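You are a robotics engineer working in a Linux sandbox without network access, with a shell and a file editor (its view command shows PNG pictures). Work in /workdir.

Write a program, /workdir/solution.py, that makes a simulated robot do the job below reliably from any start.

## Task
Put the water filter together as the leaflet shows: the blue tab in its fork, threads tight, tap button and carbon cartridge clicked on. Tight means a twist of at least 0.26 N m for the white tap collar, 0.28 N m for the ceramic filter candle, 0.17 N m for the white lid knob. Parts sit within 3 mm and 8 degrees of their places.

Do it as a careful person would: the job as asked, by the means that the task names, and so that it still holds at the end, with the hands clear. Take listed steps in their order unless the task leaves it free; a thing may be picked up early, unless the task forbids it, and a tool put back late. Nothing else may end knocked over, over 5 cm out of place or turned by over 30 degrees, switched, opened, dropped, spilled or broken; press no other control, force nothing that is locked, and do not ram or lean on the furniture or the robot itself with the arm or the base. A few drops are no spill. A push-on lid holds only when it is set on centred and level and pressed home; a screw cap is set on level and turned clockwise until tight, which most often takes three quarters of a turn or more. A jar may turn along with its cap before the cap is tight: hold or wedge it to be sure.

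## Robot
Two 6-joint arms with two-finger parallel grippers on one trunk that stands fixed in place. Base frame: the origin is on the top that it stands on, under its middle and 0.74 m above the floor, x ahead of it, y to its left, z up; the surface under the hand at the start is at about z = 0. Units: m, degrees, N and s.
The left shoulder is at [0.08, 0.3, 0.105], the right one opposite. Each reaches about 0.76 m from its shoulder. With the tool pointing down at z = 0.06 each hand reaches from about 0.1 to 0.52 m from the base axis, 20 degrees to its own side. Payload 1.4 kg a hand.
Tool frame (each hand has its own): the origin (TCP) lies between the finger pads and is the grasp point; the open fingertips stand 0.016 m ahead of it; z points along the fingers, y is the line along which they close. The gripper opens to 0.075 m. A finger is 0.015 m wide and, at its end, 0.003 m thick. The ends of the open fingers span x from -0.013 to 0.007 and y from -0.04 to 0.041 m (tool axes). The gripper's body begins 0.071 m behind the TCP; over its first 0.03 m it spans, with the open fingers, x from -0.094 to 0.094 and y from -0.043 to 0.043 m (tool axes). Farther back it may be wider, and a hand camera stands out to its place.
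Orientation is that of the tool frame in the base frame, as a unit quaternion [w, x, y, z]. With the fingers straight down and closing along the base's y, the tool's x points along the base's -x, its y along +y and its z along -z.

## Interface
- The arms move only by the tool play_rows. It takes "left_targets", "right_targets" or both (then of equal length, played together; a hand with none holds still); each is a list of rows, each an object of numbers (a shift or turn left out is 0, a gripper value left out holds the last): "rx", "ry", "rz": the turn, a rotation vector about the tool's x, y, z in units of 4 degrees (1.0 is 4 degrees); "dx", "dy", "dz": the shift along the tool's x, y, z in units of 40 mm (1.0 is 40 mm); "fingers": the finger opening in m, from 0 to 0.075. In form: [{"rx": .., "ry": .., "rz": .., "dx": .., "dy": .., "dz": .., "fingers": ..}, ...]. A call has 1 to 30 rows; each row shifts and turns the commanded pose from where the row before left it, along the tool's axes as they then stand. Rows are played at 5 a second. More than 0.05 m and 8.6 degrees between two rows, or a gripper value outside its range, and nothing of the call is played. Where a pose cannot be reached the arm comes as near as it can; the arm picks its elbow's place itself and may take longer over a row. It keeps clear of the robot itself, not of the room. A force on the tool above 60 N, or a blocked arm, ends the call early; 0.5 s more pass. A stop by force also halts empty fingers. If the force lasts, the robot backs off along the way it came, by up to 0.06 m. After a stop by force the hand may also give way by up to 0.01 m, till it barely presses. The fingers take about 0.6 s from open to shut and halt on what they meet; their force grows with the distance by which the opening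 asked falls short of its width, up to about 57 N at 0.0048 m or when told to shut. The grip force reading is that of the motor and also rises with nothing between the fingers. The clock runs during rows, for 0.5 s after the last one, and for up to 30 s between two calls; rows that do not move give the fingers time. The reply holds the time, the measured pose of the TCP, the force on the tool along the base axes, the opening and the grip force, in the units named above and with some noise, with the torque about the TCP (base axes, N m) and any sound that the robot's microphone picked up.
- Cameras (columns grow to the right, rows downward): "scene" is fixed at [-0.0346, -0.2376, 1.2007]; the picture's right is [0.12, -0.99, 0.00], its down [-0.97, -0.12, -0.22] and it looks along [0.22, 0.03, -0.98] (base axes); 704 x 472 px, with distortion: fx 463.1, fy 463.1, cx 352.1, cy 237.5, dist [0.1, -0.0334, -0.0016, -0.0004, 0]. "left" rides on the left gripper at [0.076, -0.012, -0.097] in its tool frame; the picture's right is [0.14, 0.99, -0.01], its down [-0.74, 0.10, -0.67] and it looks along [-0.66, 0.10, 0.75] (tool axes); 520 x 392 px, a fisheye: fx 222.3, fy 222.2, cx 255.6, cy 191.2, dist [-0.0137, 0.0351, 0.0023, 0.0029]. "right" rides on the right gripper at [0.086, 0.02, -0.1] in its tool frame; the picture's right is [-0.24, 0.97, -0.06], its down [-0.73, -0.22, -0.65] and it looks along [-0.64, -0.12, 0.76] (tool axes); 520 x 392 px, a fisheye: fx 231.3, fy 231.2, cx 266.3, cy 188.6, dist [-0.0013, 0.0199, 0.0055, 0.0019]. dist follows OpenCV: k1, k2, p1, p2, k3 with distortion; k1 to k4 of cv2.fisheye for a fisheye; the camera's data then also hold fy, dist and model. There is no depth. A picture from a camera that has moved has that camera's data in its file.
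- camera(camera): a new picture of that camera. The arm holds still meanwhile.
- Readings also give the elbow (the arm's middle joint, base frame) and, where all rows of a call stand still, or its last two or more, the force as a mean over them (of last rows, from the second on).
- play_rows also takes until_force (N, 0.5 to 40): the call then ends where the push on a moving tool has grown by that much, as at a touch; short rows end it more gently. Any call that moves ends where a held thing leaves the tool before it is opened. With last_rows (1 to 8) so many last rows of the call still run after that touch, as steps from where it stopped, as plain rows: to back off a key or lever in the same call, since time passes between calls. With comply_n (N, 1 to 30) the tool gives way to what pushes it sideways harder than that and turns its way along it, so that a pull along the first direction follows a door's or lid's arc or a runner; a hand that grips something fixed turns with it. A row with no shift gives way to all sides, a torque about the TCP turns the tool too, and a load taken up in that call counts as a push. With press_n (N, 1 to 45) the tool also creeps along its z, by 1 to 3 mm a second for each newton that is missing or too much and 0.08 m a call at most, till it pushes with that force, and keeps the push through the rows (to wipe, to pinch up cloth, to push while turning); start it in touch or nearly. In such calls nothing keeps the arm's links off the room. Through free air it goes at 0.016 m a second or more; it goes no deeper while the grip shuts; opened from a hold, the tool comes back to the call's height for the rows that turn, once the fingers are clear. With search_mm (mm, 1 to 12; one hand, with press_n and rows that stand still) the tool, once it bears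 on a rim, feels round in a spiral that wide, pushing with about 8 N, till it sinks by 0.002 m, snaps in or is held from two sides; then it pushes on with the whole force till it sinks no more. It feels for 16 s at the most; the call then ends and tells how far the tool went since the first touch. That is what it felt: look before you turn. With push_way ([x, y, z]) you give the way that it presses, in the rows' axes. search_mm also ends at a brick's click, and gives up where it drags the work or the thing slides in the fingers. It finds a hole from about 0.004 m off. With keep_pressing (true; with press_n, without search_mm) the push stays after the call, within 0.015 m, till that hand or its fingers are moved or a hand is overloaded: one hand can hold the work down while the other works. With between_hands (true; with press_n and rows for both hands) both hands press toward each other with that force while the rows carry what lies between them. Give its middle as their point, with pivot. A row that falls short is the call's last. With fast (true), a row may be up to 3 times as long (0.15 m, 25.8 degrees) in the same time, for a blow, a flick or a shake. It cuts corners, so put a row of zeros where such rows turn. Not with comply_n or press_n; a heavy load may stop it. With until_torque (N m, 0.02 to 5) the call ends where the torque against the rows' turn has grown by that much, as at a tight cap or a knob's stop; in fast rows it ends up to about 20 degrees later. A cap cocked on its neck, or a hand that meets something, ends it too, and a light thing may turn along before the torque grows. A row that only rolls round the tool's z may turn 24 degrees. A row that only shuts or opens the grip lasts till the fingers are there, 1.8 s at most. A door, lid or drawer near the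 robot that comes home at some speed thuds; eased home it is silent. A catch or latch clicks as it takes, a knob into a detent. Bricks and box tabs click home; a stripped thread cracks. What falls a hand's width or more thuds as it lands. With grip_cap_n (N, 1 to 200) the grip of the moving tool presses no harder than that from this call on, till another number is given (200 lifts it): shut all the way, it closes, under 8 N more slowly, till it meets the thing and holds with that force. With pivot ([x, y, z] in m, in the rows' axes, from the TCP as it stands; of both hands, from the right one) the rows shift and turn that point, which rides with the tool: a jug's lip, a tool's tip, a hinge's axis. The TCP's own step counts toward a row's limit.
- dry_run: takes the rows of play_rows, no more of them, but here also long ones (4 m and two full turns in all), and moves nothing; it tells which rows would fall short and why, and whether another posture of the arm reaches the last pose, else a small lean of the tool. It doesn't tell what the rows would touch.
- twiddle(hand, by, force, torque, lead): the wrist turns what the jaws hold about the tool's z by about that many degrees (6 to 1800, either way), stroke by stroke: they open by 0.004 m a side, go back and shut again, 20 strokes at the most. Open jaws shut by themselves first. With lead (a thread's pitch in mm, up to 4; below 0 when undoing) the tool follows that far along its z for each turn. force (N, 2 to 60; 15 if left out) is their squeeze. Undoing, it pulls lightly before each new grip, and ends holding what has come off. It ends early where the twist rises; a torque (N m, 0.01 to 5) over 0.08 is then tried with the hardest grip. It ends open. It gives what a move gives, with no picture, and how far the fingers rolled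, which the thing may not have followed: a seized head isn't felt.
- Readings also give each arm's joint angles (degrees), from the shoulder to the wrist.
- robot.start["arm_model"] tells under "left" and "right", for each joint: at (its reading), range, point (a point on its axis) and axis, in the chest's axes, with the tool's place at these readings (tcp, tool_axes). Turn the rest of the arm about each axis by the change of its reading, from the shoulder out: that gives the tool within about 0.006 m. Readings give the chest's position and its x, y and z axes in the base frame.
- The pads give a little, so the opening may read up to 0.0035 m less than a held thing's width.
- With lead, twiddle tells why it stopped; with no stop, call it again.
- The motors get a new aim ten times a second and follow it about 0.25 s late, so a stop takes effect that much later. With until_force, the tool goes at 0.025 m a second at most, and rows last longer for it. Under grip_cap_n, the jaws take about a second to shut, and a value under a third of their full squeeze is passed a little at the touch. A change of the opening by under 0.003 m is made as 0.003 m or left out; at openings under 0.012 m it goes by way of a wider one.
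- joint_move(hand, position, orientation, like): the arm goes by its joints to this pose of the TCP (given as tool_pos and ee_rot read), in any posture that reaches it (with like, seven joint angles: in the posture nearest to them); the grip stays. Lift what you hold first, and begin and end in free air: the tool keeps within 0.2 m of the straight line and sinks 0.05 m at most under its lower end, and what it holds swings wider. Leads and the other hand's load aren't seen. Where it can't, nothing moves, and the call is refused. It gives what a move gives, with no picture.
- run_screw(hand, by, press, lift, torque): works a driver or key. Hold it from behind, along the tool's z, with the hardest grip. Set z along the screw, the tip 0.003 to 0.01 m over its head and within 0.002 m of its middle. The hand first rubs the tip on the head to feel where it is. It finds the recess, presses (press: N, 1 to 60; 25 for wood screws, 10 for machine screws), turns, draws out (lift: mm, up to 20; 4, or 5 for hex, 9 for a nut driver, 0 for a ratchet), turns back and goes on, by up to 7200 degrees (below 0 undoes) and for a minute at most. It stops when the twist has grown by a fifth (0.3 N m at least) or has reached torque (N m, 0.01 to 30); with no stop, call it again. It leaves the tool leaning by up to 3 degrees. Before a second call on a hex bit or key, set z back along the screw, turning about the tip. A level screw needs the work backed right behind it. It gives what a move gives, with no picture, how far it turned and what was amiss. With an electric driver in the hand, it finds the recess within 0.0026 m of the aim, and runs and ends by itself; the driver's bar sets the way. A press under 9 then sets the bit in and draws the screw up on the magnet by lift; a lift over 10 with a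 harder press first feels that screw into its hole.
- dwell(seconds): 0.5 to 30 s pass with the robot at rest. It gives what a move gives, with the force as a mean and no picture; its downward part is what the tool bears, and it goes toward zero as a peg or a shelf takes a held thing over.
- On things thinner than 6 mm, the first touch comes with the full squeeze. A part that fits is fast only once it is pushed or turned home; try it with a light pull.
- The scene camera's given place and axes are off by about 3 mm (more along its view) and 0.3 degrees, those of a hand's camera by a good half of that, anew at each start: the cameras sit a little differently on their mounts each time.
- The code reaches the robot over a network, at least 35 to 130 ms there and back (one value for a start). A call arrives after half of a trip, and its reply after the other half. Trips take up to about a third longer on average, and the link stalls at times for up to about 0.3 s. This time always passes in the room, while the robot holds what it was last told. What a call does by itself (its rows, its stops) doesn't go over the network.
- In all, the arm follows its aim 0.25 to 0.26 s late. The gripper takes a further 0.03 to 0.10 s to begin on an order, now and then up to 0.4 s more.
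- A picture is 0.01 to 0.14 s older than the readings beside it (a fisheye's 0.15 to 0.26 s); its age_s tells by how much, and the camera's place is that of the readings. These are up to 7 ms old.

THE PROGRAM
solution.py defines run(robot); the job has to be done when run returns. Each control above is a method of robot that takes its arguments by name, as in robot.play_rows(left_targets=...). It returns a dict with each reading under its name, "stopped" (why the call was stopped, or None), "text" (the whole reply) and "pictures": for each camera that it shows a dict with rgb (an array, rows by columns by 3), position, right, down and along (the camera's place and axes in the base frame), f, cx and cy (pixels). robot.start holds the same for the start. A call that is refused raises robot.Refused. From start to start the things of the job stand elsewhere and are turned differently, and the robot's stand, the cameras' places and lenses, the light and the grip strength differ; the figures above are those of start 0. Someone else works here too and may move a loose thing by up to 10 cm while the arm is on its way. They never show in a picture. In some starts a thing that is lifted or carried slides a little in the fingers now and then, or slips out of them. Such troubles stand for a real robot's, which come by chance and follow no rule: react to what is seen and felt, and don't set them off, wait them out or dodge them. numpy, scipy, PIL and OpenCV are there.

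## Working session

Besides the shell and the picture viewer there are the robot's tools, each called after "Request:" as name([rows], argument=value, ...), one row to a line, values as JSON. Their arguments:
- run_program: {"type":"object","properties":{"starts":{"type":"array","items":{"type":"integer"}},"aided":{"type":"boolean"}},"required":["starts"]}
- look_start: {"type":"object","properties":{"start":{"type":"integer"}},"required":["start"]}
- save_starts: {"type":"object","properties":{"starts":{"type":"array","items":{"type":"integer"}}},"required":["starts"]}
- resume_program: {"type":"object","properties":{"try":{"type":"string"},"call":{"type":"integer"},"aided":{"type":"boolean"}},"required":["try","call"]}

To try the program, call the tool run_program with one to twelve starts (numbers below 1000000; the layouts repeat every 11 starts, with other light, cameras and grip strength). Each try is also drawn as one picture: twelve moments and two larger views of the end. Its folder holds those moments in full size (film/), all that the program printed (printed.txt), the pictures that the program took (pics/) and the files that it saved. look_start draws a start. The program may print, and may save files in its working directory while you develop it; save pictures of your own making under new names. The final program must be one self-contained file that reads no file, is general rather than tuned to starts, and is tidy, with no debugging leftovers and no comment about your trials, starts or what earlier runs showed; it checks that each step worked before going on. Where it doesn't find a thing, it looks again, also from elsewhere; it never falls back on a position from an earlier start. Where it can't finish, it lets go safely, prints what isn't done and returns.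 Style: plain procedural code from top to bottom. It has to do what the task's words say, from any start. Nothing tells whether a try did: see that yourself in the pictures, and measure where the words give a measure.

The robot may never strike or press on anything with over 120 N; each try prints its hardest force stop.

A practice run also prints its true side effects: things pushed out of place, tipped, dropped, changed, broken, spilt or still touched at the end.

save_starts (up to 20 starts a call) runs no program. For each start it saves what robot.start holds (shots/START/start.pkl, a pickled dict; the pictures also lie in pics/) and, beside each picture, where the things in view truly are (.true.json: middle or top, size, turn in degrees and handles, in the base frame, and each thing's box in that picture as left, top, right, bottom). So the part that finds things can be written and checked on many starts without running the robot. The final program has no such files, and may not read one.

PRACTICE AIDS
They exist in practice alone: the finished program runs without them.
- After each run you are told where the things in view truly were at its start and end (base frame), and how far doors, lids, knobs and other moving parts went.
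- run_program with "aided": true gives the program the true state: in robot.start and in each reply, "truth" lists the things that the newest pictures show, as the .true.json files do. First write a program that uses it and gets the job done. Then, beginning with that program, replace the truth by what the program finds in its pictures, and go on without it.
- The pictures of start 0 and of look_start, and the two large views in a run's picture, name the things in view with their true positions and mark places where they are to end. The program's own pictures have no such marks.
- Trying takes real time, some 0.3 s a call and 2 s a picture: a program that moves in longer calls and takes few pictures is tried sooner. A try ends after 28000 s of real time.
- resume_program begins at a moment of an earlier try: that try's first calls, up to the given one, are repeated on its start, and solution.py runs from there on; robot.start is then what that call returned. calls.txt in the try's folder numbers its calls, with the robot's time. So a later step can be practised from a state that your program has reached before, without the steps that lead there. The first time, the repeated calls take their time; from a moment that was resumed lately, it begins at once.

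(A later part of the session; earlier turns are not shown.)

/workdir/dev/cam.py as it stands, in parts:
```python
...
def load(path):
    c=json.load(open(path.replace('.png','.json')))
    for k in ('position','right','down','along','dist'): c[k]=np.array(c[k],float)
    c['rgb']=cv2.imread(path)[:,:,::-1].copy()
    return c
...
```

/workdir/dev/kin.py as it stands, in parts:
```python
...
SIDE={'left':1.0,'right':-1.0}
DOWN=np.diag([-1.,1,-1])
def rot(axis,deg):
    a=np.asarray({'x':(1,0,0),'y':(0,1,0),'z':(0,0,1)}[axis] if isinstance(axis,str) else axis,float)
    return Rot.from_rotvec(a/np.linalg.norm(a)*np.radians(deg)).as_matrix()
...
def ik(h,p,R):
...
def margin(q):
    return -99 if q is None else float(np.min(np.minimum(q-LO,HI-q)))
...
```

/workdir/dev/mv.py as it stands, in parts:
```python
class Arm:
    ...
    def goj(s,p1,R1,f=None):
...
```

View /tmp/m0.png

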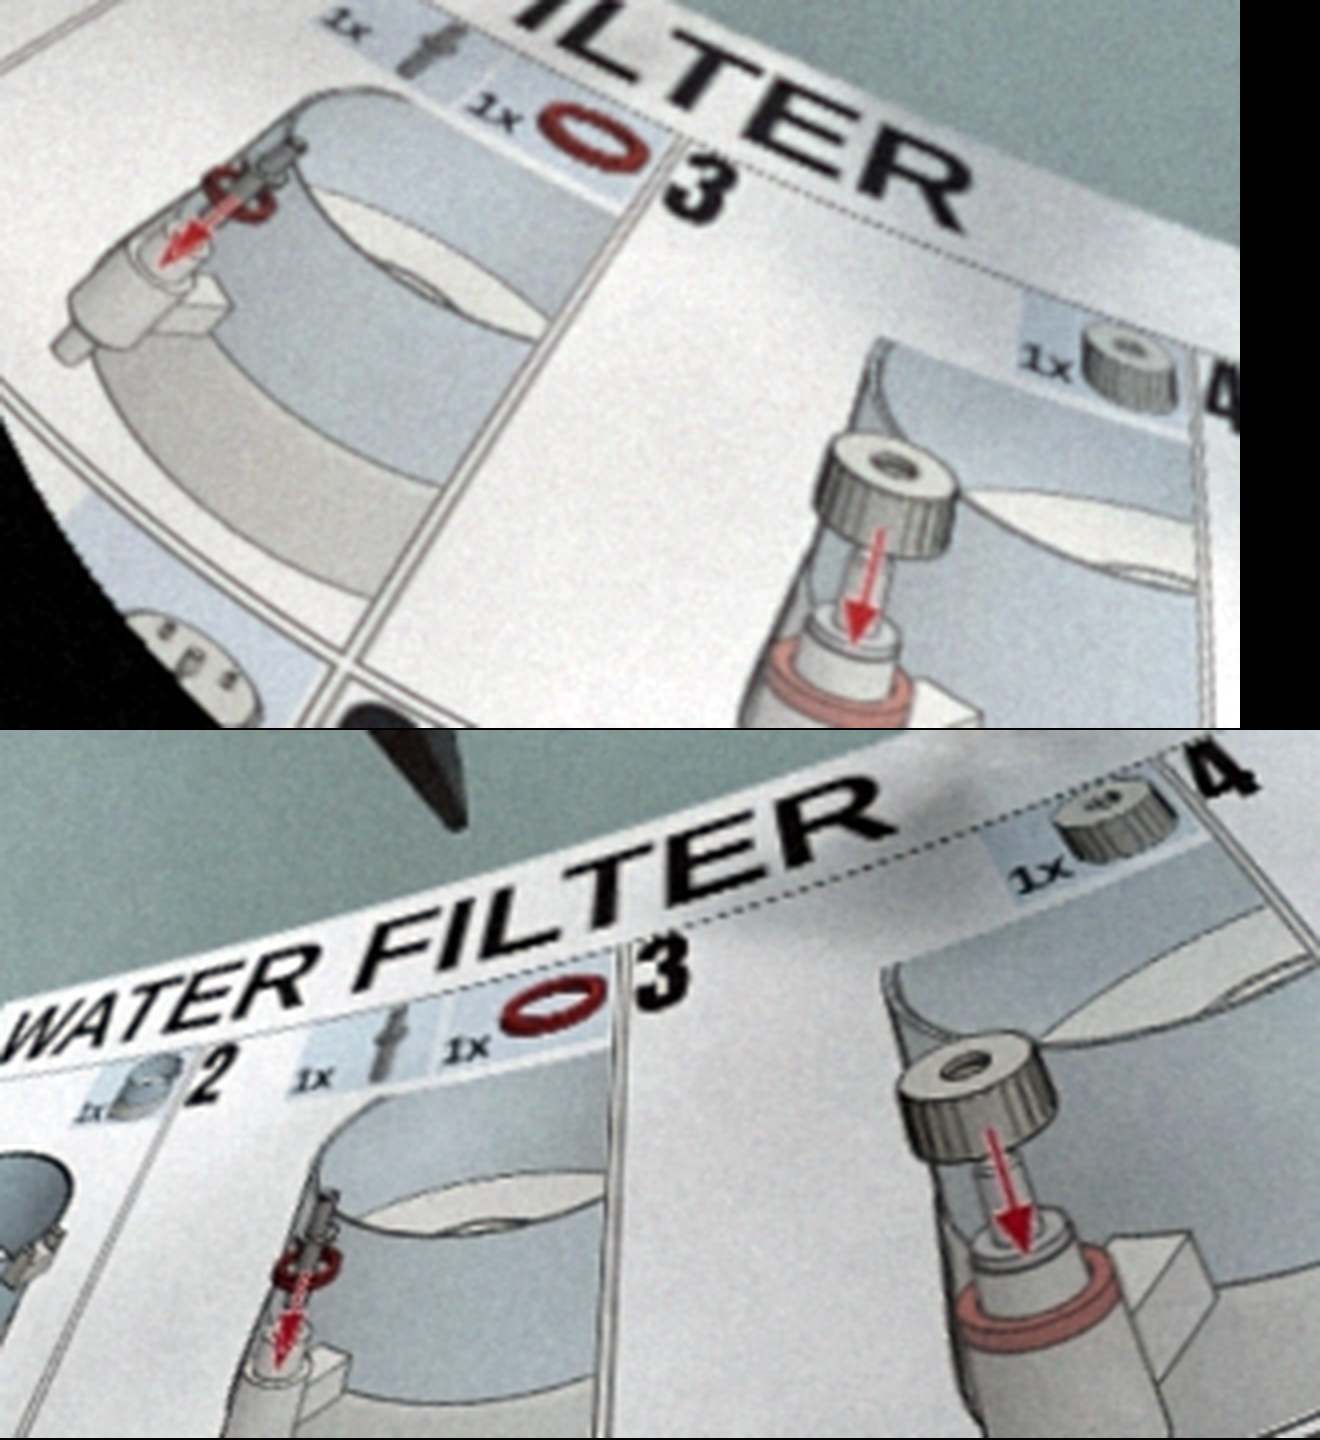

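View /tmp/m2.png

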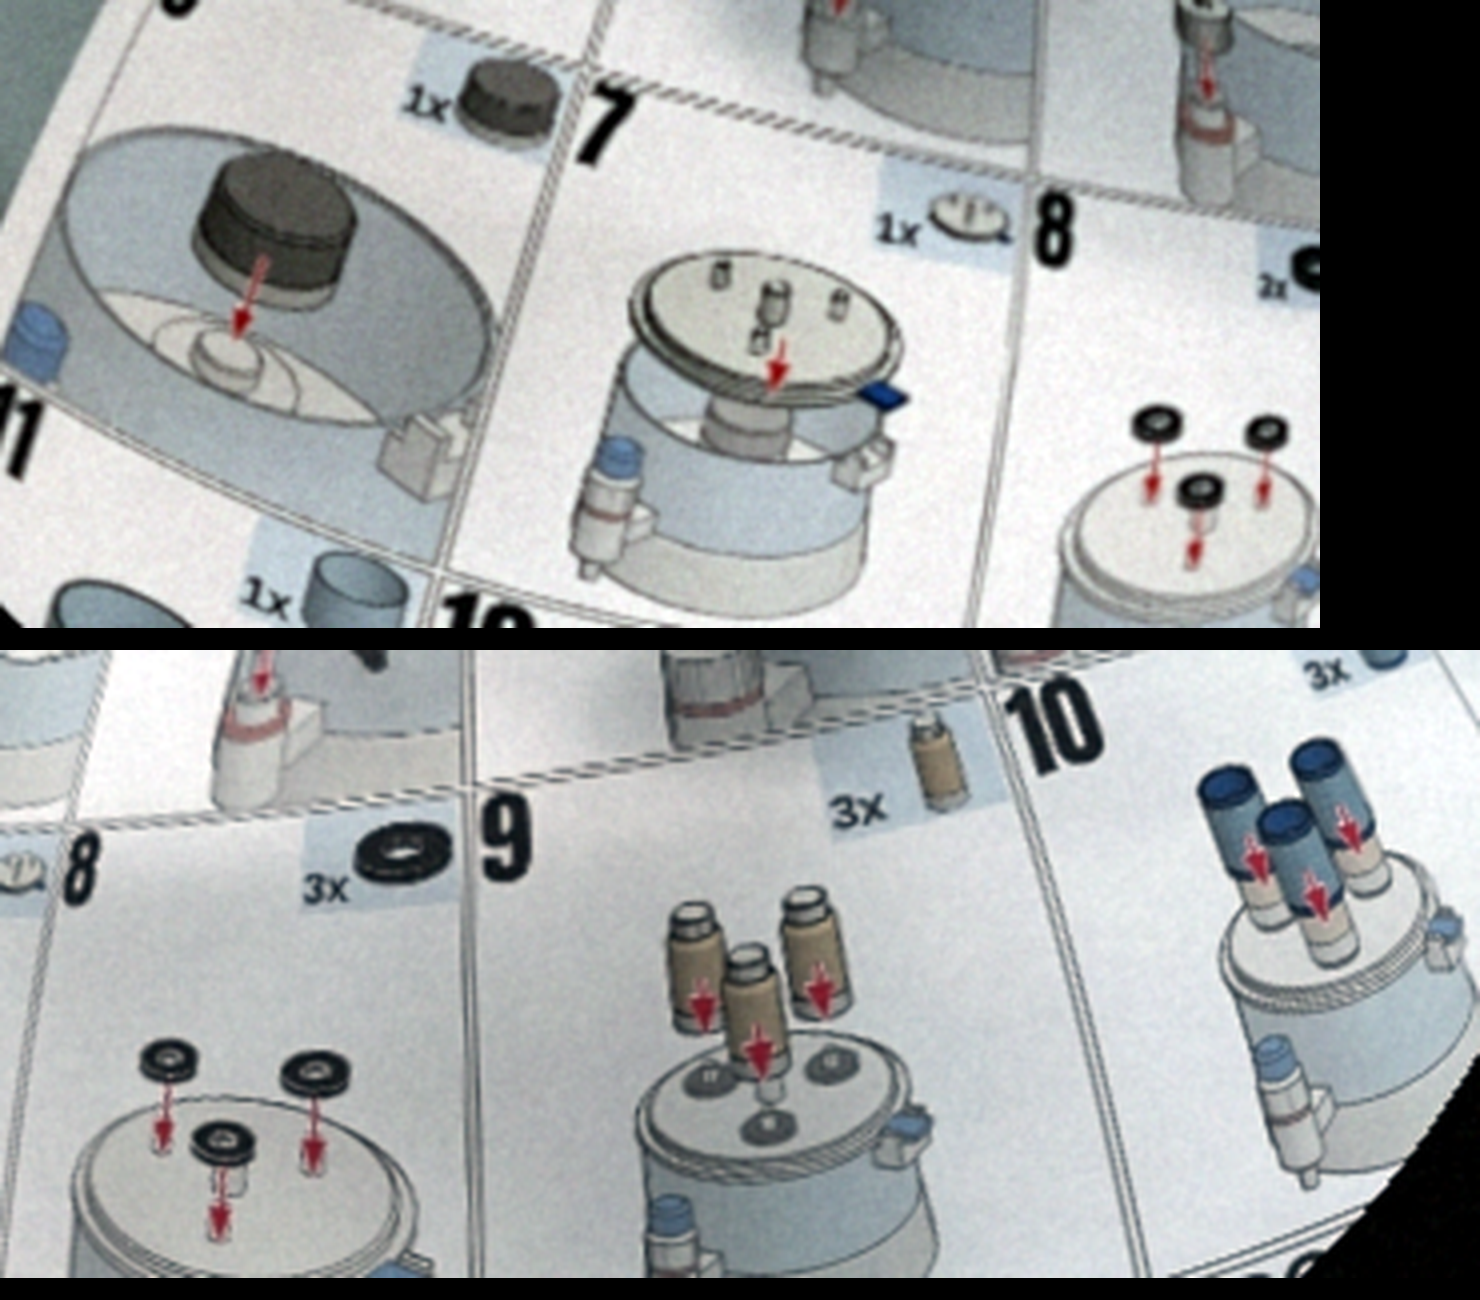

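View /tmp/m3.png

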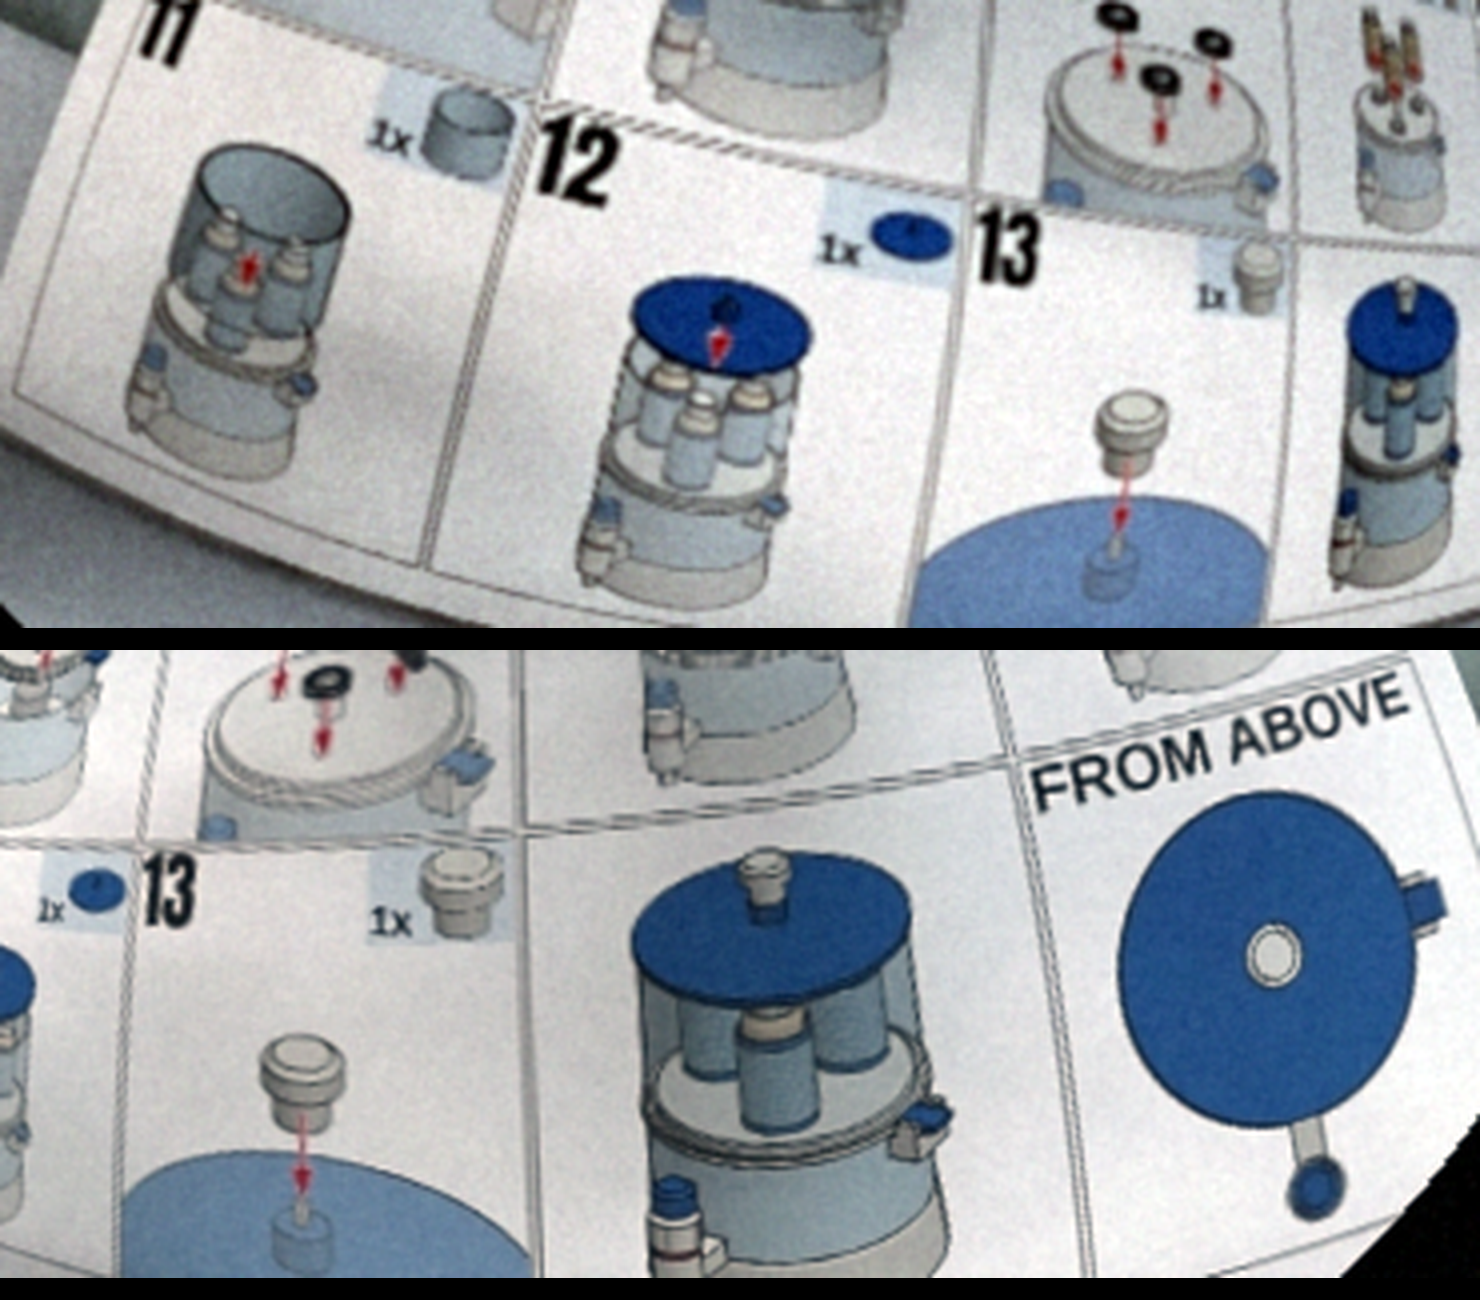

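```bash
cd /workdir; cat dev/kin.py dev/mv.py > solution.py; cat >> solution.py <<'E'
import json,pickle
def run(robot):
    T=robot.start['truth']
    print(T[:2] if isinstance(T,list) else T)
    log=[]
    def shot(h,tag):
        robot.dwell(seconds=0.5)
        r=robot.camera(camera=h);r['tag']=tag;log.append(r)
        print(tag,[t['name'] for t in r['truth']])
    z0=-0.009
    things={'left':[('carbon',0.263,0.35,0.03),('button',0.26,0.262,0.018),('mineral',0.315,0.079,0.04),('knob',0.17,0.01,0.03),('spindle',0.152,0.049,0.061),('washer',0.121,0.121,0.005),('deck',0.494,0.333,0.045)],
      'right':[('seal',0.402,-0.522,0.005),('sleeve',0.228,-0.465,0.07),('washer',0.318,-0.426,0.005),('candle',0.27,-0.28,0.04),('lid',0.481,-0.332,0.047),('tap',0.265,-0.08,0.09),('base',0.36,-0.085,0.13),('fork',0.37,-0.18,0.13)]}
    for h in SIDE:
      A=Arm(robot,h,robot.start);s=SIDE[h]
      for name,x,y,z in things[h]:
        az=np.degrees(np.arctan2(y-0.3*s,x-0.06))
        for t,roll,back,up in [(0,0,-0.04,0.035),(25,0,0.02,0.035),(35,0,0.04,0.04)]:
            R=rot('z',az)@rot('y',-t)@DOWN@rot('z',roll)
            p=np.array([x,y,z0+z+up])+rot('z',az)@[back,0,0]
            if name in('tap','base','fork','mineral'): p[2]=max(p[2],0.15 if name!='mineral' else 0.07)
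            if margin(ik(h,p,R))<1: print('skip',name,t);continue
            if t==0 or A.p[2]>0.15:
                A.goj([p[0],p[1],0.17],rot('z',az)@rot('y',-22)@DOWN)
            A.goj(p,R);shot(h,f'{name}_{t}')
        A.goj([A.p[0],A.p[1],0.17],rot('z',az)@rot('y',-30)@DOWN)
      A.goj([0.35,0.4*s,0.28],rot('y',-45)@DOWN)
    pickle.dump(log,open('log.pkl','wb'))
E
```

```text
(no output)
```

Request:
run_program(starts=[1], aided=true)

```text
start 1: the program ran to its end; ended at 156 s after 169 calls; force stops 0; side effects: none; picture: runs/006_start1/film.png
truly, at the start (base frame, m): filter base middle [0.375, -0.085, 0.055], turned -92.0 degrees; red tap seal middle [0.402, -0.522, -0.007], turned -153.0 degrees; tap spindle middle [0.152, 0.049, 0.021], turned 112.0 degrees; mineral stone cartridge middle [0.315, 0.079, 0.011], turned -59.0 degrees; candle deck middle [0.494, 0.333, 0.013], turned -74.0 degrees; black rubber washer middle [0.318, -0.426, -0.007], turned -156.0 degrees; blue mesh sleeve middle [0.539, 0.001, 0.025], turned -160.0 degrees; black rubber washer middle [0.121, 0.121, -0.007], turned 76.0 degrees; blue mesh sleeve middle [0.228, -0.465, 0.025], turned 158.0 degrees; black rubber washer middle [0.189, -0.243, -0.007], turned 2.0 degrees; blue mesh sleeve middle [0.496, -0.498, 0.025], turned 3.0 degrees; clear upper tank middle [0.477, 0.133, 0.049], turned -70.0 degrees; blue filter lid middle [0.481, -0.332, 0.014], turned -141.0 degrees; white tap collar middle [0.118, 0.215, 0.001], turned 51.0 degrees; blue tap button middle [0.26, 0.262, 0.0], turned -105.0 degrees; black carbon cartridge middle [0.263, 0.35, 0.005], turned 139.0 degrees
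truly, at the end (base frame, m): filter base middle [0.375, -0.085, 0.055], turned -92.0 degrees; red tap seal middle [0.402, -0.522, -0.007], turned -153.0 degrees; tap spindle middle [0.152, 0.049, 0.021], turned 112.0 degrees; mineral stone cartridge middle [0.315, 0.079, 0.011], turned -59.0 degrees; candle deck middle [0.494, 0.333, 0.013], turned -74.0 degrees; black rubber washer middle [0.318, -0.426, -0.007], turned -156.0 degrees; blue mesh sleeve middle [0.539, 0.001, 0.025], turned -160.0 degrees; black rubber washer middle [0.121, 0.121, -0.007], turned 76.0 degrees; black rubber washer middle [0.189, -0.243, -0.007], turned 2.0 degrees; blue mesh sleeve middle [0.5, -0.499, 0.025], turned 7.0 degrees; clear upper tank middle [0.477, 0.133, 0.049], turned -70.0 degrees; blue filter lid middle [0.481, -0.332, 0.014], turned -141.0 degrees; white tap collar middle [0.118, 0.215, 0.001], turned 51.0 degrees; blue tap button middle [0.26, 0.262, 0.0], turned -105.0 degrees; black carbon cartridge middle [0.263, 0.35, 0.005], turned 139.0 degrees; ceramic filter candle middle [0.539, -0.126, 0.009], turned 68.0 degrees
r', 'blue mesh sleeve', 'black rubber washer', 'blue mesh sleeve', 'clear upper tank', 'blue filter lid', 'white tap collar', 'blue tap button', 'black carbon cartridge']
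tap_25 ['filter base', 'red tap seal', 'tap spindle', 'mineral stone cartridge', 'candle deck', 'blue mesh sleeve', 'black rubber washer', 'blue mesh sleeve', 'black rubber washer', 'blue mesh sleeve', 'clear upper tank', 'blue filter lid', 'white tap collar', 'blue tap button', 'black carbon cartridge', 'ceramic filter candle']
tap_35 ['filter base', 'red tap seal', 'tap spindle', 'mineral stone cartridge', 'candle deck', 'blue mesh sleeve', 'black rubber washer', 'blue mesh sleeve', 'black rubber washer', 'blue mesh sleeve', 'clear upper tank', 'blue filter lid', 'white tap collar', 'blue tap button', 'black carbon cartridge', 'ceramic filter candle']
skip base 0
base_25 ['filter base', 'red tap seal', 'tap spindle', 'mineral stone cartridge', 'candle deck', 'blue mesh sleeve', 'black rubber washer', 'blue mesh sleeve', 'black rubber washer', 'blue mesh sleeve', 'clear upper tank', 'blue filter lid', 'white tap collar', 'blue tap button', 'black carbon cartridge', 'ceramic filter candle']
base_35 ['filter base', 'red tap seal', 'tap spindle', 'mineral stone cartridge', 'candle deck', 'blue mesh sleeve', 'black rubber washer', 'blue mesh sleeve', 'black rubber washer', 'blue mesh sleeve', 'clear upper tank', 'blue filter lid', 'white tap collar', 'blue tap button', 'black carbon cartridge', 'ceramic filter candle']
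fork_0 ['filter base', 'red tap seal', 'tap spindle', 'mineral stone cartridge', 'candle deck', 'black rubber washer', 'blue mesh sleeve', 'black rubber washer', 'blue mesh sleeve', 'black rubber washer', 'blue mesh sleeve', 'clear upper tank', 'blue filter lid', 'white tap collar', 'blue tap button', 'black carbon cartridge']
fork_25 ['filter base', 'red tap seal', 'tap spindle', 'mineral stone cartridge', 'candle deck', 'black rubber washer', 'blue mesh sleeve', 'black rubber washer', 'blue mesh sleeve', 'black rubber washer', 'blue mesh sleeve', 'clear upper tank', 'blue filter lid', 'white tap collar', 'blue tap button', 'black carbon cartridge']
fork_35 ['filter base', 'red tap seal', 'tap spindle', 'mineral stone cartridge', 'candle deck', 'blue mesh sleeve', 'black rubber washer', 'blue mesh sleeve', 'black rubber washer', 'blue mesh sleeve', 'clear upper tank', 'blue filter lid', 'white tap collar', 'blue tap button', 'black carbon cartridge', 'ceramic filter candle']
```

```bash
cd /workdir; cat > dev/sheet.py <<'E'
import sys,pickle,numpy as np,cv2
def sheet(ims,tags,path,cols=3,scale=1.0):
    ims=[cv2.resize(i,None,fx=scale,fy=scale,interpolation=cv2.INTER_CUBIC) for i in ims]
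    h=max(i.shape[0] for i in ims);w=max(i.shape[1] for i in ims)
    W=np.zeros((h*((len(ims)+cols-1)//cols),w*cols,3),np.uint8)
    for k,(i,t) in enumerate(zip(ims,tags)):
        i=np.ascontiguousarray(i);cv2.putText(i,str(t),(3,14),0,0.5,(255,255,0),1)
        W[k//cols*h:k//cols*h+i.shape[0],k%cols*w:k%cols*w+i.shape[1]]=i
    cv2.imwrite(path,W[:,:,::-1])
def bright(im):
    return np.clip(im*(235/np.percentile(im,99.5)),0,255).astype(np.uint8)
E
python3 -c "
import sys; sys.path.insert(0,'dev')
from sheet import *
L=pickle.load(open('runs/006_start1/log.pkl','rb'))
print(len(L),[ (i,r['tag']) for i,r in enumerate(L)])
print(L[0]['truth'][:3], L[0]['pictures'].keys())
for k in range(4):
    S=L[k*12:k*12+12]
    sheet([bright(list(r['pictures'].values())[0]['rgb'][::-1,::-1]) for r in S],[f'{k*12+i} '+r['tag'] for i,r in enumerate(S)],f'/tmp/m{k}.png')
"
```

```text
44 [(0, 'carbon_0'), (1, 'carbon_25'), (2, 'carbon_35'), (3, 'button_0'), (4, 'button_25'), (5, 'button_35'), (6, 'mineral_0'), (7, 'mineral_25'), (8, 'mineral_35'), (9, 'knob_0'), (10, 'knob_25'), (11, 'knob_35'), (12, 'spindle_0'), (13, 'spindle_25'), (14, 'spindle_35'), (15, 'washer_0'), (16, 'washer_25'), (17, 'washer_35'), (18, 'deck_0'), (19, 'deck_25'), (20, 'deck_35'), (21, 'seal_0'), (22, 'seal_25'), (23, 'seal_35'), (24, 'sleeve_0'), (25, 'sleeve_25'), (26, 'sleeve_35'), (27, 'washer_0'), (28, 'washer_25'), (29, 'washer_35'), (30, 'candle_0'), (31, 'candle_25'), (32, 'candle_35'), (33, 'lid_0'), (34, 'lid_25'), (35, 'lid_35'), (36, 'tap_0'), (37, 'tap_25'), (38, 'tap_35'), (39, 'base_25'), (40, 'base_35'), (41, 'fork_0'), (42, 'fork_25'), (43, 'fork_35')]
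[{'name': 'filter base', 'centre': [0.375, -0.085, 0.055], 'size': [0.191, 0.226, 0.129], 'yaw': -92.0, 'tilt': 0, 'foot_top_z': [-0.009, 0.12]}, {'name': 'red tap seal', 'centre': [0.402, -0.522, -0.007], 'size': [0.03, 0.03, 0.005], 'yaw': -153.0, 'tilt': 0, 'foot_top_z': [-0.009, -0.004]}, {'name': 'tap spindle', 'centre': [0.152, 0.049, 0.021], 'size': [0.019, 0.019, 0.061], 'yaw': 112.0, 'tilt': 0, 'foot_top_z': [-0.009, 0.051]}] dict_keys(['left'])
```

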